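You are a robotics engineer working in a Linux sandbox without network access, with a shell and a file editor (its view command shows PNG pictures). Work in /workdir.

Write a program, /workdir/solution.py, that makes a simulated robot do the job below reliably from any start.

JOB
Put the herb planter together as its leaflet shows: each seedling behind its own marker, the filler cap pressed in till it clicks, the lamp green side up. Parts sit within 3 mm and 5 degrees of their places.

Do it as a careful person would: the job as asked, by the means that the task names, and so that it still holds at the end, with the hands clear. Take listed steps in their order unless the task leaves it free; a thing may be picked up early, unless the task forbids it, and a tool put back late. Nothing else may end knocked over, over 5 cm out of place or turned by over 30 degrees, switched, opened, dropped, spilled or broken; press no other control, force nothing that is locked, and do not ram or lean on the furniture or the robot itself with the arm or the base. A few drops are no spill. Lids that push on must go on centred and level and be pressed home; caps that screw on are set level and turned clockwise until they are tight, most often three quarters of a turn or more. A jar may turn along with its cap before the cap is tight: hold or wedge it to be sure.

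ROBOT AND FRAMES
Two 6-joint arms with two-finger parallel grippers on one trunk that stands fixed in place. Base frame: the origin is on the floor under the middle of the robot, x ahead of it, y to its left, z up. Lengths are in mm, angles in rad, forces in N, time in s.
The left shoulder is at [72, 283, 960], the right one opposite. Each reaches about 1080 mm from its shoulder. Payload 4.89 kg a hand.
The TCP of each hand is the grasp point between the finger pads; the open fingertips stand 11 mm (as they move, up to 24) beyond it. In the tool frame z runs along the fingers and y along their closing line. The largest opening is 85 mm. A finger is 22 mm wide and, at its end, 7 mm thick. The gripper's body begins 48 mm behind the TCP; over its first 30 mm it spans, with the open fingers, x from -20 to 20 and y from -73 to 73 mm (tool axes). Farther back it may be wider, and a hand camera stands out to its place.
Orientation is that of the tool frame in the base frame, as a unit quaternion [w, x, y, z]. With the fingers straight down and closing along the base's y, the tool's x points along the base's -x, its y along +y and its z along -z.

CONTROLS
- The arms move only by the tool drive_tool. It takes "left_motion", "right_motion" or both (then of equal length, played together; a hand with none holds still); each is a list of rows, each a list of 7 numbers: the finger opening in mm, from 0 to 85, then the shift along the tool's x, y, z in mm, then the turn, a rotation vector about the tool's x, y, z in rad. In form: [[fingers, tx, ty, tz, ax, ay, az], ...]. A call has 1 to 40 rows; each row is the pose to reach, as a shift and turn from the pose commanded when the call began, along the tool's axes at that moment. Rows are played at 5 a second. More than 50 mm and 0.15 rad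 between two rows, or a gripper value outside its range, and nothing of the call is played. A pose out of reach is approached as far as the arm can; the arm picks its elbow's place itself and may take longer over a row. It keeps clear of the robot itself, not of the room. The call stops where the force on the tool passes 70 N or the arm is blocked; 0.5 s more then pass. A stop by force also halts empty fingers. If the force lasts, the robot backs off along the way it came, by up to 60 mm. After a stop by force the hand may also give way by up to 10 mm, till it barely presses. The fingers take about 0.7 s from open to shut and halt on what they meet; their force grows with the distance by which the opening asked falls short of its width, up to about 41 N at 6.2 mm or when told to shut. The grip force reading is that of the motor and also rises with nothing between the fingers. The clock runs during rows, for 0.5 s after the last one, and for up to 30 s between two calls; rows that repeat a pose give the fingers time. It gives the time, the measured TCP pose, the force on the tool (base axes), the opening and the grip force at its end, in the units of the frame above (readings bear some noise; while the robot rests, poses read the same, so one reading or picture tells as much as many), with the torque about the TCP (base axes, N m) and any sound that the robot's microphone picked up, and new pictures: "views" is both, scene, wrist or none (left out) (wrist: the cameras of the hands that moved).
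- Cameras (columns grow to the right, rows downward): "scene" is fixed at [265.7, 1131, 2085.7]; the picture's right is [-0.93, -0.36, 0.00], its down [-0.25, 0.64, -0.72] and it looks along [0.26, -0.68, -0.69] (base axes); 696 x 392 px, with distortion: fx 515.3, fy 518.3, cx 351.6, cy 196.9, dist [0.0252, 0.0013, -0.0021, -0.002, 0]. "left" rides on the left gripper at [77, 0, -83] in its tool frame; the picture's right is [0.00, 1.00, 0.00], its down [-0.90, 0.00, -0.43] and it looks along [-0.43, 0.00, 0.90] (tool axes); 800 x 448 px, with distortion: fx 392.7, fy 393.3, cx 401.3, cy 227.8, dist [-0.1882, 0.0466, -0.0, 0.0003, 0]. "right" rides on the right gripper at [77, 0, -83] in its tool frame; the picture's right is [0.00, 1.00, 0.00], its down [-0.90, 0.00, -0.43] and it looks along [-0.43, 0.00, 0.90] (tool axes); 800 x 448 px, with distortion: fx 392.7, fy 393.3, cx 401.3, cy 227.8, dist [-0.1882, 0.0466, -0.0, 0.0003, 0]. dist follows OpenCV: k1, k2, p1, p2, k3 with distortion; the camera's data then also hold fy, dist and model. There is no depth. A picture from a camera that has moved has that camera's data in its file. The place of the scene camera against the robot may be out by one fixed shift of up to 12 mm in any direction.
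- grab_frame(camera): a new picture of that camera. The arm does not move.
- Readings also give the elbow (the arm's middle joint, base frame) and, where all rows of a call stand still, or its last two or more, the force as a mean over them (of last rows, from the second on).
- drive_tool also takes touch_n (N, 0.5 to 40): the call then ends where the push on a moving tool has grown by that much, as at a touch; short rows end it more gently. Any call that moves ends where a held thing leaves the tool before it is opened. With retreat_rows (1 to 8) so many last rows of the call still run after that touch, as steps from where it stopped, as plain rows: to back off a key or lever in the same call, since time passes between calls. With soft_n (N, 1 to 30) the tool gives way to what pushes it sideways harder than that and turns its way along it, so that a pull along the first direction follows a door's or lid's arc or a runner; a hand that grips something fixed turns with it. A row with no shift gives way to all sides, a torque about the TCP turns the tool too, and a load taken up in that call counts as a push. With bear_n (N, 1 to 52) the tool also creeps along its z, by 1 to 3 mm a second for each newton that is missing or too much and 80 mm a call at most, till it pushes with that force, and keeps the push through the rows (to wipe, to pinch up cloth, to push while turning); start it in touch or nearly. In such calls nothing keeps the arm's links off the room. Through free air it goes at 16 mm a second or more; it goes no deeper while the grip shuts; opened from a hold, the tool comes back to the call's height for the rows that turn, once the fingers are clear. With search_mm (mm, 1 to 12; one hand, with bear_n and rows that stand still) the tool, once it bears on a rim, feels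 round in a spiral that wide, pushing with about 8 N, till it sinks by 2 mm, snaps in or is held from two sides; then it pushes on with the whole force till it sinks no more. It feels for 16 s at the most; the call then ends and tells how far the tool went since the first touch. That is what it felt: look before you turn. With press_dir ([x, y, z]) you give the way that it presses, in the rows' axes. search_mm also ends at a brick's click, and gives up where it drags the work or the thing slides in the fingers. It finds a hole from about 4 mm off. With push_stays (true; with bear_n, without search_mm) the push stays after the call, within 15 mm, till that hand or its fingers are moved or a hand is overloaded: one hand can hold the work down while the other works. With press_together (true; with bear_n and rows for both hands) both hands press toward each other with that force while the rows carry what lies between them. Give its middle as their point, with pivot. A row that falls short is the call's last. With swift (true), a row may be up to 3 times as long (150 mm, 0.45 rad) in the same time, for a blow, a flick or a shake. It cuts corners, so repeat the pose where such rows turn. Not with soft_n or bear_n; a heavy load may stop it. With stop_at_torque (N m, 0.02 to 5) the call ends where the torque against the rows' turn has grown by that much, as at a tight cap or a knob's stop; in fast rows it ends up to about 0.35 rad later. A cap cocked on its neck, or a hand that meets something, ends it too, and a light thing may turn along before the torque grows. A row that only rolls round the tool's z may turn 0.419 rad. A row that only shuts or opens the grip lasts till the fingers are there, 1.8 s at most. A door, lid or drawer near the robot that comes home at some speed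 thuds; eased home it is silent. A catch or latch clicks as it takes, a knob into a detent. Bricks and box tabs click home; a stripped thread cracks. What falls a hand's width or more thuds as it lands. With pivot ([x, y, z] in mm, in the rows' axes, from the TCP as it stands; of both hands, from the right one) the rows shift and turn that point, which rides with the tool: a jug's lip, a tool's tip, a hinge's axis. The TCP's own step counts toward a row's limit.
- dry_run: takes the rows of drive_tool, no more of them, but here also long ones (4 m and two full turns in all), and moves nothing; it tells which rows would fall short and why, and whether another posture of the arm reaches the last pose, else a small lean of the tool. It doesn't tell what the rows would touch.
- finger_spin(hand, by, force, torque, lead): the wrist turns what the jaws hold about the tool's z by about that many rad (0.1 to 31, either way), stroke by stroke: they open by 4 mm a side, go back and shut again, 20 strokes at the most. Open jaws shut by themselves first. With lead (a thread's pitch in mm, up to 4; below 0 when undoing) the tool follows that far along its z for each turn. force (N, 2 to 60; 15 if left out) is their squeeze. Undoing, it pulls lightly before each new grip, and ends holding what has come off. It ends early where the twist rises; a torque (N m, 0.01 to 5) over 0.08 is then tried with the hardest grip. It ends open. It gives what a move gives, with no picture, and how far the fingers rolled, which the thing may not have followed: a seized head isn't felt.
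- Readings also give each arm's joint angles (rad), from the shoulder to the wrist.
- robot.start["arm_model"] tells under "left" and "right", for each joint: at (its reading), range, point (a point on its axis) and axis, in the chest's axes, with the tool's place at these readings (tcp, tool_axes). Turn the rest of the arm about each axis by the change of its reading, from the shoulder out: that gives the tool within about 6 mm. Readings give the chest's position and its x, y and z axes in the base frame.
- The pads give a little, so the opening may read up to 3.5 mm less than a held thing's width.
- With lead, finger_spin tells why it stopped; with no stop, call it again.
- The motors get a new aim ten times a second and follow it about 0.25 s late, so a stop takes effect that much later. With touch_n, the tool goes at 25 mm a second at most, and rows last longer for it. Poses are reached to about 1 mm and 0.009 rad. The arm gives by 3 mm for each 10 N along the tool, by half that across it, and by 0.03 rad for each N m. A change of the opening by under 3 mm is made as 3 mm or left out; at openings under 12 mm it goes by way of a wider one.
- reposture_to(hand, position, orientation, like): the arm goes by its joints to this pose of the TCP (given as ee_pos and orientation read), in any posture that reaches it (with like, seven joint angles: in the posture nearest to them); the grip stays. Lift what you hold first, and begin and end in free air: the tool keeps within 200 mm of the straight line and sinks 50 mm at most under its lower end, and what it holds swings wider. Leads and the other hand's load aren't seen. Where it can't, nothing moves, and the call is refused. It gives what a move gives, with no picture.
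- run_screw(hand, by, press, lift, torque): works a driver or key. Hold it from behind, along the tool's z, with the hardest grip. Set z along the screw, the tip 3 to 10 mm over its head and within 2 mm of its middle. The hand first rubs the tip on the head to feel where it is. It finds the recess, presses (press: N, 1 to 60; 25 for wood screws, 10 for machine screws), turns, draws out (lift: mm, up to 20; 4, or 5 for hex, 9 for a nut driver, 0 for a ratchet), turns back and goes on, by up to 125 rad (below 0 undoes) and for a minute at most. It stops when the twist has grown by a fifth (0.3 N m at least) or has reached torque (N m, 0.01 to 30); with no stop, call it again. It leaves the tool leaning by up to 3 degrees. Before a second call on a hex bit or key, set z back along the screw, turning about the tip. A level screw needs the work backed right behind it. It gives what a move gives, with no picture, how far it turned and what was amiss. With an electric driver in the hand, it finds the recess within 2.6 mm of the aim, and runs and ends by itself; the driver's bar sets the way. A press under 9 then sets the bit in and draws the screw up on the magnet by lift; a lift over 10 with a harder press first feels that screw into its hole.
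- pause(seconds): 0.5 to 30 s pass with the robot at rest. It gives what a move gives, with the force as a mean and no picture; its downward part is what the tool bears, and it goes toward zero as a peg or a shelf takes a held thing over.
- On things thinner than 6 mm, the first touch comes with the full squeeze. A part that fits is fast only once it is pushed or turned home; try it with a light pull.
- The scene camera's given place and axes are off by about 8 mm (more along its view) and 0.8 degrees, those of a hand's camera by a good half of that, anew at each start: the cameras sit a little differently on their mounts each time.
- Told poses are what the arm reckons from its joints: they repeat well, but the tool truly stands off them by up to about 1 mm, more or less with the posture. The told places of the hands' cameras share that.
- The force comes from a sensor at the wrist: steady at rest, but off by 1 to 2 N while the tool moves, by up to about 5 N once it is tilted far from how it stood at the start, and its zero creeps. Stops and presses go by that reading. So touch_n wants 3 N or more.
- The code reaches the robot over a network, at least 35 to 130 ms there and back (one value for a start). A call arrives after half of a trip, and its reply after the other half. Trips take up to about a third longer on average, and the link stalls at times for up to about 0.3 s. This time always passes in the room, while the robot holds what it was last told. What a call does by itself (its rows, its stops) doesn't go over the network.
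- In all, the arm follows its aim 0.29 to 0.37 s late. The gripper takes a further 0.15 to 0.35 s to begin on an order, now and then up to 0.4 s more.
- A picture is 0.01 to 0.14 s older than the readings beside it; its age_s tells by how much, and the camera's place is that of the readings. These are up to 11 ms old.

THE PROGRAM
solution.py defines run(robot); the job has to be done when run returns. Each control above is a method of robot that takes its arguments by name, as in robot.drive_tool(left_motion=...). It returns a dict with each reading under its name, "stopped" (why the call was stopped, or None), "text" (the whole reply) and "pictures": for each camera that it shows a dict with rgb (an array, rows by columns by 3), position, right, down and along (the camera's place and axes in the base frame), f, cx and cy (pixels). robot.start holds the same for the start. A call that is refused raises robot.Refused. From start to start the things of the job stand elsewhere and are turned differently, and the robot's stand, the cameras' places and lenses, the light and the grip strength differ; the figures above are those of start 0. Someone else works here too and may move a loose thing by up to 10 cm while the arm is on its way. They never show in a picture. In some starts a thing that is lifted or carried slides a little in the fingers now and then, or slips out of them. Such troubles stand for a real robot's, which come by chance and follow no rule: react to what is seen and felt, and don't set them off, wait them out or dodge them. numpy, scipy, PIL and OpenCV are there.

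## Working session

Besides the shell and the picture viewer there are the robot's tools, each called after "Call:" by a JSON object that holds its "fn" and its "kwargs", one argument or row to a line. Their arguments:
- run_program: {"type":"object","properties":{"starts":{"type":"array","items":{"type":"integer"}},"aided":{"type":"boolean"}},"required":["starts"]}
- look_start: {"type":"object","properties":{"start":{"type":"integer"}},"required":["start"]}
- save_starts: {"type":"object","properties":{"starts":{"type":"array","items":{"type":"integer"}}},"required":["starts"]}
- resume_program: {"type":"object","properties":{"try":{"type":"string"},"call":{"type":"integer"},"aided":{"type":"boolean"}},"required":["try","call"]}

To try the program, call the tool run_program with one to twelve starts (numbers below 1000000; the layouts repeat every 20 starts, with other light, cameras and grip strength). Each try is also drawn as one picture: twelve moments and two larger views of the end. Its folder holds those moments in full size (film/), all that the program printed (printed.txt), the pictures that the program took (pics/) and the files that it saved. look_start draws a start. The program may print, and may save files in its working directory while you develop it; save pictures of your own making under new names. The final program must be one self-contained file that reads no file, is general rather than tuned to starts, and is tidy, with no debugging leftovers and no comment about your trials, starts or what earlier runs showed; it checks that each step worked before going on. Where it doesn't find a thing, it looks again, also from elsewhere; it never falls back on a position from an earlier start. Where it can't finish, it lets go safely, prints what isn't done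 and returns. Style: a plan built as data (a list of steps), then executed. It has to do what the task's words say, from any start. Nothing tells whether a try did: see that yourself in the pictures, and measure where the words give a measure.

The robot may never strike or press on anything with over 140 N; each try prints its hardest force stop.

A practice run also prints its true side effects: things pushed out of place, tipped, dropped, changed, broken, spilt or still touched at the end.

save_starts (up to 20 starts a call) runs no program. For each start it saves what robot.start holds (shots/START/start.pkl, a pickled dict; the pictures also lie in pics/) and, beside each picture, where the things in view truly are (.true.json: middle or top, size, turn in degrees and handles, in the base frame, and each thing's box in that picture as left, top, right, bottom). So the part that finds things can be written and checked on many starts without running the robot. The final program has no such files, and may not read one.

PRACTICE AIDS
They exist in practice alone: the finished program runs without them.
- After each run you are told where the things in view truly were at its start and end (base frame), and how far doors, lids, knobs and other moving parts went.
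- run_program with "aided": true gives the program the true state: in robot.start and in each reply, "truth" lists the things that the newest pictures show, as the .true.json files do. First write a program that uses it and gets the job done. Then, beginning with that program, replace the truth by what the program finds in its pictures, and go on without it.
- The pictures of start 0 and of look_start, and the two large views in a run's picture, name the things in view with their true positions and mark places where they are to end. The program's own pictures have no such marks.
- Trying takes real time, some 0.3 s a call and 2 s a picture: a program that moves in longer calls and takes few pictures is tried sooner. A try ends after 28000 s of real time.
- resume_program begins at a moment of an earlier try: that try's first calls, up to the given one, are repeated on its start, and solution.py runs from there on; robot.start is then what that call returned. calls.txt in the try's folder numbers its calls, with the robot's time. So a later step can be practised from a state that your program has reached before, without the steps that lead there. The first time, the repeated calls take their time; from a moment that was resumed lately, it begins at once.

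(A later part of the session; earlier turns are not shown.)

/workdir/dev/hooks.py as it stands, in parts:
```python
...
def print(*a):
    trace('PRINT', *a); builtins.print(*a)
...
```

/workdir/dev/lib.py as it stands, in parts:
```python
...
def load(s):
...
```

```bash
cd /workdir; sed -n 290,560p src/f_steps.py
```

```text
# ---------------------------------------------------------------- doing the steps

class Job(Hands):
    """Carries the steps of a plan out, and keeps track of those that are done."""

    def __init__(self, robot, plan):
        super().__init__(robot, ['trough', *(step.kind for step in plan if isinstance(step, Insert)), 'leaflet'])
        self.plan = plan
        self.done = {}  # the steps that are done, each with its part
        self.missing[0].fitted = True

    def undone(self):
        return [step for step in self.plan if step not in self.done]

    def carry_out(self, step):
        action = {Survey: self.survey, Insert: self.insert, Press: self.press, Check: self.check}[type(step)]
        self.done[step] = action(step)

    def the(self, kind):
        """The known things of a kind, after a search of the table if there are none."""
        for sweeps in ([], SWEEPS):
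            self.comb(sweeps)
            if self.all(kind):
                return self.all(kind)[0]
        raise Trouble(f'the {kind} is not to be seen')

    def berth(self, step):
        return Berth(self.the(step.base).at @ shift(*step.seat), step.entry, step.hover, step.drop, step.push)

    def base(self):
        """The part by which the planter's place is told."""
        return next((deck for deck in self.all('deck') + self.missing if deck.kind == 'deck' and deck.fitted),
                    next(iter(self.all('trough')), None))

    # ------------------------------------------------------------ the steps

    def survey(self, step):
        albums = [(self.calibrate(arm, gauge), self.half(arm)) for arm, gauge in zip(self.arms, step.gauges)]
        for arm, (views, _) in zip(self.arms, albums):
            self.balance(arm, views)
        middle = self.the('trough').at[1, 3]
        self.region = np.c_[WORKSPACE[:, 0], [middle - TABLE_SPAN, middle + TABLE_SPAN]]
        self.gather('leaflet', [([view for views, _ in albums for view in views], WORKSPACE)], 0)
        self.gather_all(self.missing, albums, 3)
        self.comb(SWEEPS[1:])

    def insert(self, step):
        loose = [thing for thing in self.all(step.kind) if not thing.fitted]
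        arm = next((arm for arm in self.arms if arm.load), None)
        if arm and arm.load not in loose:
            self.put_back(arm)
            raise Trouble('another part was in the hand')
        thing = next((thing for thing in loose if not arm and sits(thing.shape, thing.at, self.berth(step).at)), None)
        if not thing:
            thing = self.deliver(arm or self.take(step), step)
        thing.fitted, thing.doubtful = True, False
        return thing

    def take(self, step):
        """Gets a part for a step into a hand that can bring it to its seat. Returns the arm."""
        for _ in range(4):
            if all(thing.fitted for thing in self.all(step.kind)):
                self.comb(SWEEPS)
            goal = self.berth(step)
            starts = {thing: Berth(thing.at, 0, step.hover, 0, 0) for thing in self.all(step.kind) if not thing.fitted}
            if not starts:
                raise Trouble(f'no {step.kind} is to be seen')
            ways = {thing: self.choose(thing, start, goal, self.options(thing)) for thing, start in starts.items()}
            thing = min(ways, key=lambda thing: ways[thing].cost)
            way, rest = (ways[thing], None) if ways[thing].cost < np.inf else self.detour(thing, starts[thing], goal)
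            if way.cost == np.inf:
                thing.doubtful = True
                raise Trouble(f'there is no way to grip the {thing.kind}')
            self.fetch(thing, way, step.hover)
            if not rest:
                return way.arm
            self.set_down(way.arm, [rest, starts[thing]._replace(drop=4)])
            self.hunt(thing)
        raise Trouble(f'the {step.kind} does not come to lie handily')

    def line_up(self, arm, step):
        """Brings the held thing over its seat, by sight. Returns the tool's pose with the thing
        seated, and how far over that it has to be let go."""
        thing, planned, base = arm.load, arm.gripped, self.the(step.base)
        way = self.way_in(arm, self.berth(step))
        if not way:
            raise Trouble(f'the {thing.kind} cannot be brought to its seat as it is held')
        early = round((way.tool @ arm.hold)[2, 3] - self.berth(step).at[2, 3], 2)
        above = shift(z=step.hover - early) @ way.tool
        if step.aside:
            stops = [arm.drawn_in(shift(*base.at[:3, 1] * by + 30 * Z) @ above) for by in step.aside]
            self.confirm(base, [self.go(arm, stop, look=True) for stop in stops])
        views = [self.go(arm, arm.drawn_in(shift(z=14) @ above), look=True), arm.move(above, look=True)]
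        for last in (False, False, True):
            self.look_at_load(arm, views)
            if apart(arm.gripped, planned) > 3 or turned(arm.gripped, planned) > 3:
                raise Trouble(f'the {thing.kind} has slid in the fingers')
            if not step.aside:
                self.confirm(base, views)
            hover = shift(z=step.hover) @ nearest(thing.shape, self.berth(step).at, thing.at)
            motion = hover @ inverse(thing.at)
            if last or apart(hover, thing.at) < 1.5 and turned(hover, thing.at) < 0.5:
                break
            views[1] = arm.move(motion @ arm.aim, look=True)
        sidestep = unit(np.cross(arm.aim[:3, 1], Z)) * SIDESTEPS[arm.misses] * bool(step.push)
        goal = pose((motion @ arm.aim)[:3, :3], (motion @ views[1].tool)[:3, 3] + sidestep)
        arm.move(shift(*arm.aim[:3, 3] - arm.at[:3, 3]) @ goal)
        return shift(z=-step.hover) @ goal, early

    def deliver(self, arm, step):
        """Puts the held thing into its seat, lets go and looks at it."""
        thing = arm.load
        goal, early = self.line_up(arm, step)
        berth = self.berth(step)
        if self.lower(arm, goal, berth, early) > np.clip(step.entry / 2, 3, 6):
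            arm.move(shift(z=goal[2, 3] + step.hover - arm.aim[2, 3]) @ arm.aim)
            arm.misses += 1
            raise Trouble(f'the {thing.kind} did not go in')
        thing.at = nearest(thing.shape, berth.at, thing.at)
        arm.hold = inverse(arm.at) @ thing.at
        found = self.measure(thing, [self.release(arm)], SEATED)
        if not (good(found) and weight(found) > 1.1 and sits(thing.shape, found.at, thing.at)):
            self.hunt(thing)
            if thing in self.missing or not sits(thing.shape, thing.at, self.berth(step).at):
                raise Trouble(f'the {thing.kind} does not sit right')
        return thing

    def press(self, step):
        cap = self.the(step.kind)
        berth = Berth(cap.at, 0, 20, 0, 0)
        way = min((self.best_way(arm, grip, hold, cap, berth) for _, grip, hold in holds(cap.shape, [FINGERTIPS])
                   for arm in self.arms), key=lambda way: way.cost)
        if way.cost == np.inf:
            raise Trouble(f'there is no way to press the {cap.kind}')
        arm, hold, heard = way.arm, inverse(cap.at) @ way.tool, any('snap' in arm.sounds for arm in self.arms)
        arm.opening = 0
        self.confirm(self.base(), [self.go(arm, way.tool @ shift(z=-STAND_OFF), look=True)])
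        arm.move(shift(z=10) @ cap.at @ hold)
        arm.grip, arm.sounds = FINGERTIPS, ''
        if not touched(arm.feel(-Z * 16, 1.5)):
            cap.doubtful = True
            raise Trouble(f'the {cap.kind} is not under the fingers')
        for force in step.forces:
            arm.push(force)
            if heard or 'snap' in arm.sounds:
                break
        self.release(arm)
        if not heard and 'snap' not in arm.sounds:
            print(f'No click was heard from the {cap.kind}; it is looked at instead.')
            views = self.look_around(arm, cap.middle)
            self.confirm(self.base(), views)
            if self.measure(cap, views, STANDING).at[2, 3] > cap.at[2, 3]:
                raise Trouble(f'the {cap.kind} is not home')
        return cap

    def check(self, step):
        base = self.the('deck')
        views = self.look_around(self.handiest(base.middle), base.middle + 50 * Z, FROM_THE_FRONT)
        self.confirm(base, views)
        for thing in self.mounted():
            thing.doubtful = self.astray(thing, views)
        if any(thing.doubtful for thing in self.things):
            raise Trouble('a part does not seem to sit right')

    # ------------------------------------------------------------ putting things right

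    def mounted(self):
        """The parts that sit in the planter's trough and deck."""
        return [thing for thing in self.things if thing.fitted and thing.kind not in ('trough', 'deck')]

    def astray(self, thing, views):
        """Whether the pictures show that a thing is not in the seat that it was put in."""
        step = next(step for step, part in self.done.items() if part is thing and isinstance(step, Insert))
        seat = self.berth(step).at
        found = self.measure(thing, views, SEATED)
        if good(found):
            return not sits(thing.shape, found.at, seat)
        return found.colours < 0.3 or found.count > 40 and found.edges < 0.4

    def gone(self, thing, views):
        """Whether a thing has left its place; if it has not, its pose is noted anew."""
        found = self.measure(thing, views, TUMBLED if thing.doubtful and not thing.fitted else None)
        if good(found):
            self.relocate(thing, found.at)
        return not good(found) and (thing.doubtful or found.count > 40)

    def seek(self, things, album):
        for thing in things:
            self.lose(thing)
        self.gather_all(things, album, 5)

    def covered(self):
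        """Whether a loose deck may hide the trough. Level and at its seat's height it is in the
        trough, and so tells where that stands."""
        step = next(step for step in self.plan if isinstance(step, Insert) and step.kind == 'deck')
        for deck, trough in product(self.all('deck'), self.all('trough')):
            if deck.fitted or trough.distance(deck.skin, 20).min() > 15:
                return False
            seat = shift(z=self.berth(step).at[2, 3] - deck.at[2, 3]) @ levelled(deck.at)
            if sits(deck.shape, deck.at, seat) and apart(seat, trough.at) < 40:
                self.relocate(trough, seat @ inverse(shift(*step.seat)))
        return self.base().kind == 'trough'

    def hunt(self, thing):
        """Finds a thing again whose place is in doubt, and whatever it may have upset."""
        spot = np.r_[np.clip(thing.middle[:2], *self.region), min(thing.middle[2], self.table + 60)]
        views = self.look_around(self.handiest(spot), spot)
        album = [(views, spot[:2] + [[-170], [170]])]
        near = [other for other in self.solid() if other.distance(spot[None])[0] < 150 or other is thing]
        self.seek([other for other in near if not other.fitted and self.gone(other, views)], album)
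        if self.base() in near and not self.covered() and self.gone(self.base(), views):
            self.seek([self.base()], album)
        if self.base() in self.things:
            strays = [other for other in self.mounted() if other in near and self.astray(other, views)]
            self.done = {step: part for step, part in self.done.items() if part not in strays}
            for other in strays:
                other.fitted = False
            self.seek(strays, album)
        for other in near:
            other.doubtful = False
        self.comb(SWEEPS)

    def recover(self):
        """Frees the hands after a trouble, unless it is worth going on, and finds what is in doubt."""
        for arm in self.arms:
            if arm.load:
                arm.setbacks += 1
                self.look_at_load(arm, [arm.look()])
                if arm.setbacks > 6 or arm.misses == len(SIDESTEPS):
                    self.put_back(arm)
            elif arm.grip:
                self.release(arm)
        while doubts := [thing for thing in self.things if thing.doubtful]:
            self.hunt(doubts[0])

    def finish(self):
        """Lets go of what is still held and takes both hands away."""
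        for arm, _ in product(self.arms, range(3)):
            try:
                if arm.load:
                    self.look_at_load(arm, [arm.look()])
                    self.put_back(arm)
                elif arm.grip:
                    self.release(arm)
                self.park(arm)
            except Trouble as trouble:
                print(f'While clearing away: {trouble}')


def run(robot):
    job, troubles = Job(robot, PLAN), Counter()
    while job.undone() and troubles[job.undone()[0]] < MOST_TRIES:
        try:
            job.recover()
            job.carry_out(job.undone()[0])
        except Trouble as trouble:
            step = job.undone()[0]
            troubles[step] += 1
            print(f'{step.title}: {trouble}')
    job.finish()
    print('Not done: ' + '; '.join(step.title for step in job.undone()) if job.undone() else 'The planter is done.')
```

```bash
cd /workdir; cat dev/hooks.py; cat build.sh dev/mocks.sh
```

```text
# ======== dev hooks
import pickle, time, base64, builtins, traceback
np.set_printoptions(precision=2, suppress=True, linewidth=200)
_trace = open(globals().get('TRACE', 'trace.txt'), 'w'); _t0 = time.process_time()
_SAVE = not globals().get('MOCK')
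_views = []; _state = {'calls': 0, 't': 0}
def trace(*a):
    builtins.print('%6.1f %4.0f' % (time.process_time() - _t0, _state['t']), *a, file=_trace); _trace.flush()
def print(*a):
    trace('PRINT', *a); builtins.print(*a)
_vi = View.__init__
def _view_init(self, picture, arm):
    _vi(self, picture, arm); self.n = len(_views); _views.append(1)
    if _SAVE:
        picture = dict(picture); picture['rgb'] = cv2.imencode('.png', np.ascontiguousarray(picture['rgb']))[1]
        rec = dict(picture=picture, side=arm.side, at=arm.at, width=arm.width, mount=arm.mount, balance=arm.balance, truth=_state.get('last'),
                   things=[(t.kind, t.at) for t in _state['bench'].things], load=(arm.load.kind, arm.hold) if arm.load else None)
        pickle.dump(rec, open('view%03d.pkl' % self.n, 'wb'))
    trace('view', self.n, arm.side, arm.at[:3, 3], 'call', _state['calls'])
View.__init__ = _view_init
_fit = fit; _fits = []
def fit(views, kind, guess, freedom, things=(), reach=3.0, frame=None, calibrate=False):
    f = _fit(views, kind, guess, freedom, things, reach, frame, calibrate)
    _fits.append(dict(views=[v.n for v in views], kind=kind, guess=guess, freedom=freedom, things=[(t.kind, t.at) for t in things], reach=reach, frame=frame, at=f.at, mount=views[0].arm.mount))
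    if (good(f) or not _state.get('searching')) and freedom != SLID:
        trace('  fit#%d' % (len(_fits) - 1), kind, [v.n for v in views], f.at[:3, 3], 'd', f.at[:3, 3] - guess[:3, 3], np.degrees(rotvec(f.at @ inverse(guess))), 'e%.2f c%.2f n%d' % (f.edges, f.colours, f.count), 'HAND' * (freedom == IN_HAND) + 'SLID' * (freedom == SLID))
    return f
class _Stop(Exception): pass
class _Spy:
    def __init__(self, robot): self._r = robot; self.start = robot.start; self.Refused = robot.Refused
    def __getattr__(self, name):
        f = getattr(self._r, name)
        def call(**kw):
            key = 'left_motion' if 'left_motion' in kw else 'right_motion'
            dropping = name == 'drive_tool' and _state.get('drop') is not None and len(kw[key]) > 8
            if dropping:
                k = max(1, int(_state.pop('drop') * len(kw[key]))); kw[key] = [list(r) for r in kw[key][:k + 3]]
                for r in kw[key][k:]: r[0] = _state['wide']
            if _state['t'] - _state.setdefault('t0', self.start.get('time_s', 0)) > globals().get('LIMIT', 1e9): raise _Stop
            o = f(**kw)
            if dropping:
                o['stopped'] = 'stopped: the held thing left the tool (dev)'; trace('DROPPED at', o[key[:-6] + 'ee_pos'])
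            _state['calls'] += 1; _state['t'] = o.get('time_s', _state['t'])
            if 'truth' in o: _state['last'] = o['truth']
            extra = {k: v for k, v in o.items() if not k.startswith(('left_', 'right_', 'chest', 'stopped in')) and k not in ('pictures', 'truth', 'text', 'time_s') and 'joints allow' not in k and v is not None}
            opts = {k: v for k, v in kw.items() if 'motion' not in k and k not in ('views', 'press_dir')}
            side = 'left' if 'left_motion' in kw else 'right'
            if name == 'drive_tool' and (extra or opts or np.allclose(np.array(kw[side + '_motion'])[:, 1:], 0, atol=1e-6)):
                trace('  call', _state['calls'], side, opts, o[side + '_ee_pos'], 'F', o[side + '_contact_force'], 'w', kw[side + '_motion'][0][0], o[side + '_grip_width'], o[side + '_finger_force'],
                      {k: 'TOUCH' if touched(str(v)) else str(v)[:260] for k, v in extra.items()} or '')
            return o
        return call
_run = run
def run(robot):
    try:
        _run(_Spy(robot))
    except _Stop:
        print('dev stop')
    except Exception:
        trace(traceback.format_exc()); raise
    finally:
        trace('end')
        if _SAVE: pickle.dump(_fits, open('fits.pkl', 'wb'))
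def _wrap(cls, name, before=None, after=None):
    old = getattr(cls, name)
    def new(self, *a, **k):
        if before: before(self, *a, **k)
        out = old(self, *a, **k)
        if after: after(out, self, *a, **k)
        return out
    setattr(cls, name, new)
def _off(out, self, poses, *a, **k):
    last = poses[-1]
    if not out and 'bear_n' not in k and (apart(last, self.at) > 2 or turned(last, self.at) > 0.9):
        trace('  OFF call', _state['calls'], self.side, 'aim', last[:3, 3], 'off', self.at[:3, 3] - last[:3, 3], np.degrees(rotvec(self.at @ inverse(last))))
_wrap(Arm, 'drive', after=_off)
_wrap(Bench, 'sightings', lambda *a: _state.update(searching=True), lambda out, self, thing, views, region, effort: (_state.update(searching=False), effort > 1 and trace('  searched', thing.kind, effort, len(out))))
_wrap(Bench, 'calibrate', after=lambda out, self, arm, kind: trace('CAL', arm.side, self.all(kind)[0].at[:3, 3], 'mount', arm.mount[:3, 3], np.degrees(rotvec(arm.mount))))
_wrap(Bench, 'lose', lambda self, thing: trace('LOSE', thing.kind, thing.at[:3, 3]))
_wrap(Job, 'hunt', lambda self, thing: trace('HUNT', thing.kind, thing.at[:3, 3]), lambda out, self, thing: trace('HUNTED', thing.kind, thing.at[:3, 3], thing.at[:3, 2], [t.kind for t in self.missing]))
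def _slid(out, self, arm, views):
    if arm.gripped is not _state['gripped']:
        m = arm.gripped @ inverse(_state['gripped']); trace('  SLIDE', arm.load.kind, carry(m, (0, 0, 12)) - (0, 0, 12), np.degrees(rotvec(m)))
_wrap(Hands, 'look_at_load', lambda self, arm, views: _state.update(gripped=arm.gripped), _slid)
_wrap(Hands, 'put_back', lambda self, arm: trace('PUTBACK', arm.load.kind))
_wrap(Hands, 'detour', after=lambda out, self, thing, *a: trace('DETOUR', thing.kind, out[0].cost, out[1] and (out[1].at[:3, 3], out[1].at[:3, 2])))
_wrap(Hands, 'fetch', lambda self, thing, way, rise: trace('FETCH', thing.kind, thing.at[:3, 3], way.arm.side, 'cost %.1f' % way.cost, way.grip[:4], 'tilt %.0f' % angle(way.tool[:3, 2], -thing.at[:3, 2]), 'slack %.0f roll %.0f' % way.arm.posture(way.tool)[:2]))
_wrap(Hands, 'lower', after=lambda out, self, arm, goal, berth, early: trace('LOWERED', arm.load.kind, 'left %.1f early %.1f' % (out, early), 'side', (arm.at - goal)[:2, 3], 'tool', goal[:3, 2], 'roll %.0f' % arm.posture(goal).roll))
def _dump(job):
    arms = [dict(mount=a.mount, balance=a.balance, calibrated=a.calibrated, opening=a.opening, aim=a.aim, sounds=a.sounds) for a in job.arms]
    every = job.things + job.missing
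    things = [({k: v for k, v in vars(t).items() if k != 'shape'}, t in job.things) for t in every]
    done = {s.title: every.index(t) if t else None for s, t in job.done.items()}
    pickle.dump(dict(arms=arms, things=things, table=job.table, region=job.region, done=done), open('state%03d.pkl' % _state['calls'], 'wb'))
def _step(self, step):
    if _SAVE and not any(a.load or a.grip for a in self.arms): _dump(self)
    trace('STATE', _state['calls'], step.title)
    if globals().get('STOP', '#') in step.title: raise _Stop
_wrap(Job, 'carry_out', _step)
def _arm_drop(self, arm, step):
    drops = globals().get('DROPS', {})
    if 'rng' not in _state: _state['rng'] = np.random.default_rng(int(abs(arm.at[0, 3]) * 1000) + globals().get('SEED', 0)); _state['seen'] = set()
    if step in _state['seen']: return
    _state['seen'].add(step)
    spec = next((v for k, v in drops.items() if k in step.title), None)
    if spec is not None:
        _state['drop'], _state['wide'] = _state['rng'].uniform(0.05, 0.95) if spec == 'any' else spec, min(85.0, arm.width + 12.0)
_wrap(Job, 'line_up', _arm_drop)
_NAMES = {'planter trough': 'trough', 'water-level float': 'float', 'planter deck': 'deck', 'net cup': 'cup', 'lamp post': 'post', 'grow lamp': 'lamp', 'filler cap': 'cap'}
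def _truth(out, self, thing):
    for t in _state.get('last') or []:
        if _NAMES.get(t['name'], t['name']) == thing.kind: trace('  TRUTH', thing.kind, t['centre'], 'tilt', t.get('tilt'), 'yaw', t.get('yaw'), 'mine', thing.middle, '%.0f' % angle(thing.at[:3, 2], Z))
_wrap(Job, 'hunt', after=_truth)
def _init(out, self, *a):
    _state['bench'] = self
    if 'RESUME' not in globals(): return
    _state['calls'], blob = RESUME
    d = pickle.loads(base64.b64decode(blob)); self.table = d['table']; self.region = d.get('region', WORKSPACE)
    for arm, v in zip(self.arms, d['arms']): vars(arm).update(v)
    every, self.missing = [], []
    for v, known in d['things']:
        t = Thing(v['kind']); vars(t).update(v); every.append(t); (self.things if known else self.missing).append(t)
    self.done = {s: None if d['done'][s.title] is None else every[d['done'][s.title]] for s in PLAN if s.title in d['done']}
_wrap(Job, '__init__', after=_init)
#!/bin/bash
# [X="python lines"] build.sh [RUN CALL]  dev build, optionally resuming from a saved state
cd /workdir; cat src/*.py dev/hooks.py > solution.py
if [ -n "$1" ]; then echo "RESUME = ($2, '$(base64 -w0 runs/$1/state$(printf %03d $2).pkl)')" >> solution.py; fi
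echo "$X" >> solution.py
python -c "import ast;ast.parse(open('solution.py').read())"
#!/bin/bash
# mocks.sh "args" "args" ...
export OMP_NUM_THREADS=1 OPENBLAS_NUM_THREADS=1
printf '%s\n' "$@" | xargs -P2 -I{} sh -c 'python /workdir/dev/mock.py {} 2>&1 | grep -v "planter is done" | uniq -c | cut -c1-220 | tail -${N:-12}'
```

```bash
cd /workdir; for r in 023 024 025 026 027 028; do echo "== $r"; grep -v '^ *[0-9.]* *[0-9]* *\(view\|  fit\)' runs/${r}_start119/trace.txt | cut -c1-200 | head -40; cat runs/${r}_start119/printed.txt | cut -c1-250| head -30; done 2>&1 | head -150
```

```text
== 023
['stopped', 'text', 'every row is in reach', 'truth', 'pictures']
every row is in reach
0 0.00:47.6/0.0 1.90:25.2/15.4! 2.90:29.9/0.9 4.00:29.9/0.9 5.00:29.9/1.3 6.10:29.9/0.7
1 0.00:46.8/0.0 1.30:30.4/0.8 2.40:30.4/0.8 3.40:30.4/0.9 4.50:30.4/1.1 5.60:30.4/0.7
2 0.00:47.3/0.1 2.00:30.4/0.3 3.10:30.4/0.9 4.10:30.4/0.7 5.20:30.4/1.2 6.20:30.4/1.0
3 0.00:47.3/0.1 1.60:28.9/1.8 2.60:28.9/1.5 3.70:28.9/1.8 4.80:28.9/1.5 5.80:28.9/1.5
4 0.00:47.6/0.1 1.90:29.9/0.1 3.00:29.9/0.9 4.10:29.9/0.9 5.10:29.9/1.0 6.20:29.9/0.4
5 0.00:46.8/0.1 1.60:29.9/1.2 2.70:29.9/0.7 3.70:29.9/0.5 4.80:29.9/0.6 5.90:29.9/0.2
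6 0.00:47.3/0.1 2.00:30.4/0.8 3.00:30.4/0.3 4.10:30.4/1.2 5.20:30.4/0.7 6.20:30.4/0.9
7 0.00:47.3/0.0 1.80:39.5/1.1! 2.80:30.4/0.6 3.90:30.4/0.7 5.00:30.4/0.6 6.00:30.4/0.6
8 0.00:47.3/0.0 2.00:30.4/0.5 3.00:30.4/0.5 4.10:30.4/0.2 5.10:30.4/0.2 6.20:30.4/0.7
9 0.00:47.3/0.1 1.70:28.9/1.5 2.80:28.9/1.6 3.80:28.9/1.9 4.90:28.9/1.8 6.00:28.9/1.5
10 0.00:47.6/0.0 2.00:30.4/0.0! 3.00:30.4/1.0 4.10:30.4/0.6 5.10:30.4/0.8 6.20:30.4/0.6
11 0.00:47.6/0.1 1.30:30.7/0.1 2.40:30.7/0.5 3.50:30.7/0.5 4.50:30.7/0.4 5.60:30.7/0.4
12 0.00:47.6/0.0 2.00:29.9/0.9 3.10:29.9/1.2 4.10:29.9/0.6 5.20:29.9/0.9 6.30:29.9/0.9
13 0.00:46.8/0.2 1.60:29.9/0.8 2.80:29.9/0.8 3.90:29.9/0.4 4.90:29.9/0.6 6.00:29.9/0.5
== 024
A move 1 47.3 1.30 30.4 30.4
A move 2 47.3 1.60 30.4 30.4
A move 3 47.3 1.70 30.4 30.4
A move 4 47.3 2.00 30.4 30.4
A move 5 47.3 2.30 30.4 30.4
A move 6 47.3 2.40 30.4 30.4
A still 1 47.3 1.50 30.4 30.4
A still 2 47.3 1.60 30.4 30.4
A still 3 47.3 1.80 30.4 30.4
A still 4 47.3 1.90 30.4 30.4
A still 5 47.3 2.20 30.4 30.4
A still 6 47.3 2.30 30.4 30.4
A move 1 47.3 1.40 30.4 30.4
A move 2 47.3 1.70 30.4 30.4
A move 3 47.3 1.70 30.4 30.4
A move 4 47.3 2.00 30.4 30.4
A move 5 47.3 2.10 30.4 30.4
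A move 6 47.3 2.40 30.4 30.4
A still 1 47.3 1.30 30.4 30.4
A still 2 47.3 1.60 30.4 30.4
A still 3 47.3 1.90 30.4 30.4
A still 4 47.3 2.00 30.4 30.4
A still 5 47.3 2.20 30.4 30.4
A still 6 47.3 2.30 30.4 30.4
A move 1 47.3 1.40 30.4 30.4
A move 2 47.3 1.50 30.4 30.4
A move 3 47.3 1.80 30.4 30.4
A move 4 47.3 1.90 30.4 30.4
A move 5 47.3 2.20 30.4 30.4
A move 6 47.3 2.60 30.4 30.4
A still 1 47.3 1.40 30.4 30.4
A still 2 47.3 1.50 30.4 30.4
A still 3 47.3 1.70 30.4 30.4
A still 4 47.3 2.00 30.4 30.4
A still 5 47.3 2.30 30.4 30.4
A still 6 47.3 2.50 30.4 30.4
A move 1 47.3 1.40 30.4 30.4
A move 2 47.3 1.60 30.4 30.4
A move 3 47.3 1.80 30.4 30.4
A move 4 47.3 2.00 30.4 30.4
== 025
38 47.6>1.8:38.5/0.1 47.6>2.0:38.5/0.0 47.6>1.9:38.5/0.1 47.6>2.0:38.5/0.1 47.6>2.0:38.5/0.0 47.6>2.0:38.5/0.1 47.6>1.9:38.5/0.1 47.6>1.9:38.5/0.0
34 47.6>2.0:34.8/1.6 47.6>2.0:34.1/0.5 46.8>2.0:34.1/0.4 46.8>1.9:34.1/1.0 47.3>1.9:34.3/0.6 47.3>2.0:34.3/0.6 47.6>2.0:34.8/1.0 47.6>2.0:34.8/0.9
33 46.8>2.1:33.3/0.7 46.8>2.0:33.3/0.8 47.3>2.0:31.7/2.2 47.3>2.2:32.0/1.2 47.6>1.9:33.3/1.2 46.8>1.9:33.3/0.5 47.3>2.0:33.5/0.5 47.3>2.0:32.0/1.9
32 47.6>1.9:32.0/0.8 46.8>1.9:32.5/1.3 47.3>1.9:42.1/0.0! 3.0:32.5/1.6 47.3>2.0:32.8/1.1 47.6>2.0:31.2/2.1 47.3>1.9:32.8/1.1 47.6>2.2:32.5/0.1! 3.2:32.5/0.6 47.6>2.0:32.8/0.6
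31.5 47.6>2.0:32.0/0.2 46.8>2.0:32.0/0.5 46.8>2.1:30.4/1.4 47.3>2.1:30.4/1.6 47.3>2.2:29.9/1.2 46.8>2.0:32.0/0.5 47.3>2.0:31.7/0.3 47.3>2.0:31.7/0.5
31 47.6>1.9:32.8/1.9! 2.9:31.7/1.1 47.6>2.0:31.7/0.6 46.8>2.0:31.2/0.0 46.8>1.9:31.2/0.8 47.3>2.1:31.2/0.2 47.3>2.2:31.7/0.1 47.3>2.0:31.7/0.1 47.6>2.2:32.0/0.7
== 026
(38, 31)  | 38.5 1.9:31.7/0.1! 3.0:31.7/0.2  | 37.7 1.9:30.7/0.9  | 38.0 1.9:31.2/0.7  | 38.0 1.8:31.2/0.5  | 38.5 2.0:31.7/0.8  | 38.5 2.1:29.6/1.5  | 38.5 1.7:29.6/1.9  | 38.5 2.2:29.6/1.5  | 38.5 2
(38, 34.5, 31.5)  | 38.5 1.5:34.3/0.0 1.6:32.0/0.2  | 37.7 1.6:34.8/0.1 1.6:32.0/0.5  | 38.0 1.6:34.8/0.1 1.5:32.0/0.1  | 38.0 1.6:35.1/0.1 1.5:32.5/0.5  | 38.5 1.5:34.3/0.1 1.6:31.7/0.6  | 38.5 1.5:3
(41, 31)  | 41.1 2.0:31.7/0.6  | 41.1 1.9:29.6/1.6  | 41.6 1.8:30.7/0.1! 2.9:31.2/0.4  | 41.1 1.8:31.2/0.1  | 41.1 1.9:31.7/0.6  | 41.6 1.9:31.7/0.4  | 40.3 2.0:32.0/0.1  | 40.8 2.0:31.2/0.1  | 40.8 1
== 027
(38, 34.5, 31.5)  | 38.0 1.6:34.3/0.6 1.9:32.0/1.4  | 37.7 1.5:34.8/0.9 1.8:31.7/2.0  | 38.5 1.5:34.8/0.5 2.0:31.2/2.1  | 38.0 1.6:34.3/0.3 2.0:32.0/1.8  | 37.7 1.6:34.8/0.4 1.7:31.7/1.7  | 38.5 1.6:3
[742.6, 258.7, 834.7]
(38, 34, 31)  | 38.0 1.8:34.3/0.6 2.0:31.2/2.6  | 38.0 1.6:34.1/0.6 1.9:31.2/2.1  | 37.7 1.6:34.1/0.7 1.9:30.7/2.4  | 37.7 1.6:34.1/0.1 1.9:31.7/2.0  | 38.5 1.9:34.8/0.6 1.8:31.2/2.1  | 38.0 1.9:34.3/
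[817.1, 263.1, 834.8]
(39, 36, 33, 30)  | 38.7 1.5:35.9/0.0 1.6:33.3/1.0 1.7:30.4/2.8  | 39.3 1.6:35.9/0.0 1.5:33.3/0.5 1.8:30.4/2.8  | 39.3 1.6:35.9/0.0 1.5:33.5/0.8 2.0:30.4/2.8  | 39.3 1.5:35.9/0.1 1.8:32.8/0.0! 2.2:29.
[891.3, 267.6, 904.5]
== 028
(38.5, 33)  | 39.3 2.0:33.5/1.2  | 38.5 1.8:31.7/1.8  | 38.5 1.8:32.0/1.2  | 38.7 1.9:33.3/0.9  | 39.3 1.9:33.3/1.0  | 38.5 1.9:32.8/0.1! 2.9:33.3/1.0  | 38.7 2.0:33.3/0.6  | 38.0 2.0:33.3/1.2  | 38.5
[742.0, 258.6, 834.6]
(36.5, 33)  | 36.4 1.5:32.0/1.2  | 36.9 1.6:33.3/0.3  | 35.9 1.6:33.3/0.9  | 36.4 1.7:40.0/1.9! 2.8:33.3/0.3  | 35.9 1.9:32.8/0.0! 3.0:32.8/0.6  | 36.9 1.6:33.3/0.3  | 37.2 1.6:33.3/0.6  | 35.9 1.5:33
[817.0, 263.6, 834.1]
(38.5, 35.5, 32.4)  | 38.5 1.6:35.6/0.0 1.5:32.8/0.7  | 38.7 1.6:35.6/0.1 1.8:42.4/0.0! 2.8:32.8/0.9  | 38.5 1.5:35.6/0.2 1.6:32.8/1.7  | 38.7 1.5:35.6/0.0 1.8:32.0/0.1! 2.8:32.5/0.6  | 38.5 1.5:35.1/
[891.7, 268.8, 904.4]
```

```bash
cd /workdir; grep -n -A14 'FETCH .* seedling' runs/030_start201/trace.txt | grep -E 'call [0-9]+ (left|right)|FETCH' | cut -c1-330; ls runs/030_start201 | grep -v view | head -50; ls dev/e*.py; cat dev/e10.py dev/e9.py
```

```text
186:  70.1  379 FETCH sage seedling [674.46 254.43 825.23] left cost 5.7 ((0, 0, -8), 0, 35, 7) tilt 0 slack 282 roll 3
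189-  70.3  389   call 125 left {'touch_n': 5} [674.4, 253.7, 833.8] F [0.5, -0.7, 0.8] w 47.0 47.7 0.1 
190-  70.3  390   call 126 left {} [674.4, 253.7, 833.9] F [0.5, -0.2, 0.8] w 47.0 47.7 0.1 
194-  70.4  392   call 127 left {} [674.4, 253.7, 833.9] F [0.4, -0.4, 0.7] w 38.0 38.4 0.0 
195-  70.4  394   call 128 left {} [674.4, 253.8, 833.9] F [-0.2, -0.2, 0.7] w 34.5 34.7 0.6 
196-  70.4  396   call 129 left {} [674.4, 253.8, 833.8] F [0.3, -0.9, 1.9] w 31.5 31.7 2.5 
229:  76.0  440 FETCH dill seedling [749.7  254.68 825.53] left cost 6.3 ((0, 0, -8), 0, 35, 7) tilt 0 slack 209 roll 3
232-  76.1  452   call 149 left {'touch_n': 5} [749.7, 253.9, 834.0] F [0.1, -0.3, 0.1] w 47.0 47.2 0.0 
233-  76.1  453   call 150 left {} [749.6, 254.2, 833.9] F [-0.1, -0.4, -0.3] w 47.0 47.2 0.0 
237-  76.3  455   call 151 left {} [749.6, 254.1, 833.9] F [0.4, -0.2, -0.3] w 38.0 38.1 0.0 
238-  76.3  456   call 152 left {} [749.6, 254.1, 833.9] F [0.1, -0.1, 0.1] w 34.5 34.4 0.5 
239-  76.3  458   call 153 left {} [749.6, 254.1, 834.2] F [0.2, -0.6, 0.8] w 31.5 31.2 2.5 
255:  78.5  484 FETCH mint seedling [824.59 254.57 824.94] left cost 6.8 ((0, 0, -8), 0, 35, 7) tilt 0 slack 136 roll 2
258-  78.6  494   call 169 left {'touch_n': 5} [824.6, 253.7, 833.4] F [0.1, -0.3, 0.9] w 47.0 46.7 0.2 
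259-  78.6  495   call 170 left {} [824.6, 253.7, 833.5] F [-0.1, -0.2, 0.9] w 47.0 46.7 0.1 
263-  78.8  496   call 171 left {} [824.6, 253.7, 833.5] F [0.1, 0.0, 0.6] w 38.0 38.1 0.0 
264-  78.8  498   call 172 left {} [824.6, 253.7, 833.5] F [-0.3, 0.3, 1.0] w 34.5 35.2 0.5 
265-  78.8  500   call 173 left {} [824.7, 253.6, 833.0] F [0.1, -0.3, 0.3] w 31.5 31.7 0.1 {'stopped': 'stopped in row 4 (left hand): the held thing left the tool; the commanded pose is now the measured one'}
266-  78.8  501   call 174 left {} [824.7, 253.5, 833.3] F [-0.2, -0.3, 0.6] w 31.5 32.0 1.2 
calls.txt
film
film.png
fits.pkl
pics
printed.txt
solution.py
state000.pkl
state030.pkl
state047.pkl
state065.pkl
state085.pkl
state103.pkl
state122.pkl
state146.pkl
state166.pkl
state188.pkl
state207.pkl
state225.pkl
state244.pkl
state264.pkl
state273.pkl
state292.pkl
state310.pkl
state330.pkl
trace.txt
dev/e1.py
dev/e10.py
dev/e2.py
dev/e2b.py
dev/e3.py
dev/e4.py
dev/e5.py
dev/e6.py
dev/e7.py
dev/e8.py
dev/e9.py
def run(robot):
    b=Bench(robot)
    wanted={'leaflet':0,'lamp':1,'post':2,'float':1,'cap':1,'cup':3,**{f'{h} {w}':1 for h in HERBS for w in ('seedling','marker')}}
    b.survey(wanted)
    print('missing',[k for k,n in wanted.items() if len(b.all(k))<n],'table',b.table)
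    for t in b.things: trace(t.kind,t.middle,t.at[:3,2])
def run(robot):
    np.set_printoptions(precision=2,suppress=True,linewidth=200)
    a=Arm(robot,'right'); b=Arm(robot,'left')
    def ori(p,yaw=0,tilt=0): return shift(*p)@turn(Z,yaw)@turn(Y,-tilt)@DOWN
    b.move(ori([520,480,1100]))
    a.mount=shift(-1.35,-2.89,-0.09)@twist([0.003,-0.007,-0.003])
    D=shift(790,-155,780)
    v=a.move(ori([790,-155,1050]),ori([790,-155,870]),look=True)
    D=fit([v],'deck',D,(1,1,1,5,5,5),reach=5).at
    t0=v.tool; aim0=a.aim; at0=a.at
    def rep(tag):
        v=a.look(); v.tool=t0
        f=fit([v],'deck',D,(.3,.3,.3,30,30,30),reach=4) if abs(a.at[2,3]-870)<2 else fit([v],'deck',shift(*(t0[:3,3]-a.at[:3,3]))@D,(.3,.3,.3,30,30,30),reach=4)
        M=D@inverse(f.at)@t0
        print('%-14s'%tag,'aim',a.aim[:3,3]-aim0[:3,3],'read-aim',a.at[:3,3]-at0[:3,3]-(a.aim[:3,3]-aim0[:3,3]),'seen-aim',M[:3,3]-t0[:3,3]-(a.aim[:3,3]-aim0[:3,3]),np.degrees(rotvec(M@inverse(t0))))
    rep('start')
    for d in ([0.3,0,0],[0.3,0,0],[0.3,0,0],[0.3,0,0],[-1.2,0,0],[0,0.3,0],[0,0.3,0],[0,-0.6,0],[0,0,20],[0,0,-20],[0,0,20],[0.3,0,-20],[0,0,-20],[0,0,20],[5,0,0],[-5,0,0],[0,5,0],[0,-5,0]):
        a.move(shift(*d)@a.aim); rep(str(d))
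    for k in range(3):
        a.feel(np.array([0,0,-10.]),4,1.5); rep('feel')
    a.move(ori([790,-155,1000]),ori([640,-20,1000]),ori([640,-20,800]))
    print(a.drive(a.line(a.aim,shift(0,0,-50)@a.aim,1.5,6),touch_n=4)); print(a.reply['text'][:200],a.reply['right_contact_force'],a.at[:3,3])
    a.move(a.aim);  print(a.reply['right_contact_force'],a.at[:3,3])
    a.move(shift(0,0,30)@a.aim); print(a.at[:3,3]-a.aim[:3,3])
```

```bash
cd /workdir; cat runs/030_start201/printed.txt; sed -n 255,300p runs/030_start201/trace.txt | cut -c1-220; python3 - <<'E'
import pickle,glob
for n in sorted(glob.glob('runs/030_start201/view*.pkl')):
    r=pickle.load(open(n,'rb'))
    for t in r['truth'] or []:
        if 'mint' in t['name'] and 'plug' in t['name']: print(n[-7:-4],{k:v for k,v in t.items() if k not in('box','name')})
E
```

```text
The planter is done.
  78.5  484 FETCH mint seedling [824.59 254.57 824.94] left cost 6.8 ((0, 0, -8), 0, 35, 7) tilt 0 slack 136 roll 2
  78.6  489 view 73 left [824.  254.7 903.1] call 167
  78.6  489   fit#616 mint seedling [73] [824.43 254.06 824.67] d [-0.16 -0.51 -0.27] [-0. -0.  0.] e0.80 c0.88 n57 
  78.6  494   call 169 left {'touch_n': 5} [824.6, 253.7, 833.4] F [0.1, -0.3, 0.9] w 47.0 46.7 0.2 
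  78.6  495   call 170 left {} [824.6, 253.7, 833.5] F [-0.1, -0.2, 0.9] w 47.0 46.7 0.1 
  78.7  495 view 74 left [824.6 253.7 833.5] call 170
  78.7  495   fit#617 mint seedling [74] [824.48 254.05 825.18] d [ 0.05 -0.01  0.51] [ 0.   -0.01 -0.  ] e0.92 c0.90 n64 
  78.8  495   fit#618 mint seedling [73, 74] [824.36 254.04 825.32] d [-0.12 -0.01  0.14] [ 0.   -0.02 -0.  ] e0.86 c0.90 n122 
  78.8  496   call 171 left {} [824.6, 253.7, 833.5] F [0.1, 0.0, 0.6] w 38.0 38.1 0.0 
  78.8  498   call 172 left {} [824.6, 253.7, 833.5] F [-0.3, 0.3, 1.0] w 34.5 35.2 0.5 
  78.8  500   call 173 left {} [824.7, 253.6, 833.0] F [0.1, -0.3, 0.3] w 31.5 31.7 0.1 {'stopped': 'stopped in row 4 (left hand): the held thing left the tool; the commanded pose is now the measured one'}
  78.8  501   call 174 left {} [824.7, 253.5, 833.3] F [-0.2, -0.3, 0.6] w 31.5 32.0 1.2 
  78.8  503 view 75 left [824.1 253.5 898.6] call 175
  78.9  503   fit#619 mint seedling [75] [ 0.11 -0.66  7.96] d [-0.12 -0.66 -0.21] [-0.28 -1.1  -0.  ] e0.81 c0.90 n55 HAND
  79.7  509 view 76 left [800.6 -22.3 949.6] call 176
  79.8  510 view 77 left [802.2 -22.7 936.2] call 177
  79.9  510   fit#655 mint seedling [76, 77] [-0.5  -0.56  8.01] d [-0.74 -0.56 -0.16] [-0.28 -0.18 -0.  ] e0.85 c0.91 n110 HAND
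  80.0  510   fit#656 deck [76, 77] [789.17  49.28 835.09] d [0.1  0.13 0.22] [ 0.04 -0.02 -0.03] e0.98 c0.99 n168 
  80.0  511 view 78 left [800.5 -22.2 935.8] call 178
  80.1  511   fit#657 mint seedling [76, 78] [-0.45 -0.56  7.96] d [-0.69 -0.56 -0.22] [-0.28 -0.17 -0.  ] e0.84 c0.95 n110 HAND
  81.0  511   fit#693 deck [76, 78] [789.11  49.28 835.16] d [-0.05 -0.    0.07] [ 0.05 -0.01  0.02] e0.97 c0.99 n168 
  81.0  515   call 180 left {'touch_n': 5} [800.6, -22.2, 927.0] F [-0.4, -0.5, -0.1] w 31.5 32.0 0.1 
  81.0  521   call 184 left {'touch_n': 5} [800.7, -22.5, 917.4] F [0.7, 0.1, 0.9] w 31.5 32.0 0.1 
  81.0  524   call 185 left {'touch_n': 5} [800.5, -22.6, 875.8] F [-0.3, -0.4, 0.6] w 31.5 32.0 1.0 
  81.0  526   call 186 left {'touch_n': 5} [800.1, -22.4, 869.8] F [-0.5, -0.3, 0.5] w 31.5 32.0 0.9 
  81.0  526 LOWERED mint seedling left -0.3 early 0.0 side [-0.81 -0.32] tool [-0.01  0.   -1.  ] roll -23
  81.0  528   call 187 left {} [800.0, -22.4, 869.8] F [-0.6, 0.0, 0.9] w 47.0 46.7 0.1 
  81.1  529 view 79 left [800.3 -22.6 940.2] call 188
  81.1  529   fit#694 mint seedling [79] [798.76 -23.13 862.48] d [-2.02 -0.33  0.38] [ 0.08 -0.11 -0.  ] e0.68 c0.67 n38 
  81.1  529 STATE 188 sage marker
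  81.2  529 FETCH sage marker [674.62 409.24 810.16] left cost 3.6 ((0, 0, -7), 90, 38, 9) tilt 0 slack 307 roll -12
  81.3  534 view 80 left [675.1 409.7 886.9] call 189
  81.4  534   fit#695 sage marker [80] [675.04 409.05 809.84] d [ 0.42 -0.19 -0.32] [-0.    0.01  0.5 ] e0.84 c0.98 n64 
  81.4  539   call 191 left {'touch_n': 5} [675.7, 409.0, 816.9] F [-0.6, -0.9, 0.6] w 49.0 49.9 0.0 
  81.4  540   call 192 left {} [675.8, 409.0, 817.1] F [-0.4, -0.9, 0.5] w 49.0 49.9 0.0 
  81.4  540 view 81 left [675.8 409.  817.1] call 192
  81.5  540   fit#696 sage marker [81] [675.35 409.06 809.84] d [ 0.31  0.01 -0.  ] [0.   0.01 0.01] e0.93 c0.98 n64 
  81.5  540   fit#697 sage marker [80, 81] [675.04 409.05 810.11] d [-0.31 -0.02  0.27] [-0.    0.01 -0.04] e0.90 c0.99 n128 
  81.6  543   call 194 left {} [674.4, 409.4, 817.0] F [0.2, -0.9, 0.7] w 0.0 38.1 42.1 
  81.6  545 view 82 left [674.8 409.5 854.9] call 195
  81.6  545   fit#698 sage marker [82] [-0.82 -0.28  7.27] d [-0.18 -0.28  0.38] [0.11 0.66 0.  ] e0.91 c0.82 n63 HAND
  81.8  550 view 83 left [748.6 121.7 920.7] call 196
  81.9  551 view 84 left [748.5 121.8 906.4] call 197
  81.9  551   fit#699 sage marker [83, 84] [-0.46 -1.08  8.73] d [ 0.18 -1.08  1.84] [-0.3   0.68  0.06] e0.94 c0.95 n142 HAND
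  82.0  551   fit#700 deck [83, 84] [789.47  49.05 834.75] d [ 0.36 -0.23 -0.41] [ 0.05  0.03 -0.02] e0.95 c0.93 n272 
  82.0  554   call 199 left {'touch_n': 5} [749.5, 122.1, 897.8] F [0.5, 0.0, 0.8] w 0.0 38.1 41.5 
```

```bash
cd /workdir; sed -n 165,180p runs/030_start201/calls.txt | cut -c1-250; cat runs/027_start119/solution.py | tail -40
```

```text
165 482.1 s drive_tool
166 483.6 s drive_tool
167 488.7 s drive_tool
168 489.9 s drive_tool
169 493.6 s drive_tool
170 494.7 s drive_tool
171 496.5 s drive_tool
172 498.0 s drive_tool
173 499.8 s drive_tool
174 501.3 s drive_tool
175 502.8 s drive_tool
176 509.0 s drive_tool
177 510.1 s drive_tool
178 511.4 s drive_tool
179 513.5 s drive_tool
180 514.9 s drive_tool
import numpy as np
from scipy.spatial.transform import Rotation
def run(robot):
    f = open('trace.txt', 'w')
    def row(w, d=(0, 0, 0)): return [w, *map(float, d), 0, 0, 0]
    def go(rows):
        return robot.drive_tool(left_motion=rows, views='none')
    def rd(o): return '%.1f:%.1f/%.1f%s' % (o['time_s'] - t0, o['left_grip_width'], o['left_finger_force'], '!' if o.get('stopped') else '')
    w, x, y, z = robot.start['left_orientation']; R = Rotation.from_quat([x, y, z, w]).as_matrix()
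    for asks, count in (((38, 34.5, 31.5), 12), ((38, 34, 31), 12), ((39, 36, 33, 30), 8)):
        out = []
        for k in range(count):
            o = go([row(asks[0])] * 3); out.append(' | %.1f' % o['left_grip_width'])
            for ask in asks[1:]:
                t0 = o['time_s']
                o = go([row(ask)] * 4); out.append(rd(o))
            if o['stopped']: out.append(rd(robot.pause(seconds=0.5)))
        print(asks, *out, file=f); f.flush()
        go([row(47)] * 3)
        path = [(0, 0, 25), (0, 0, 50), (0, 0, 70), (0, 0, 70), (25, 1.6, 70), (50, 3.2, 70), (74.9, 4.7, 70), (74.9, 4.7, 70), (74.9, 4.7, 70)]
        if asks[-1] != 30: path += [(74.9, 4.7, h) for h in (55, 40, 25, 15, 8, 3, 0, 0)]
        o = go([row(47, R.T @ p) for p in path]); print(o['left_ee_pos'], file=f)
```

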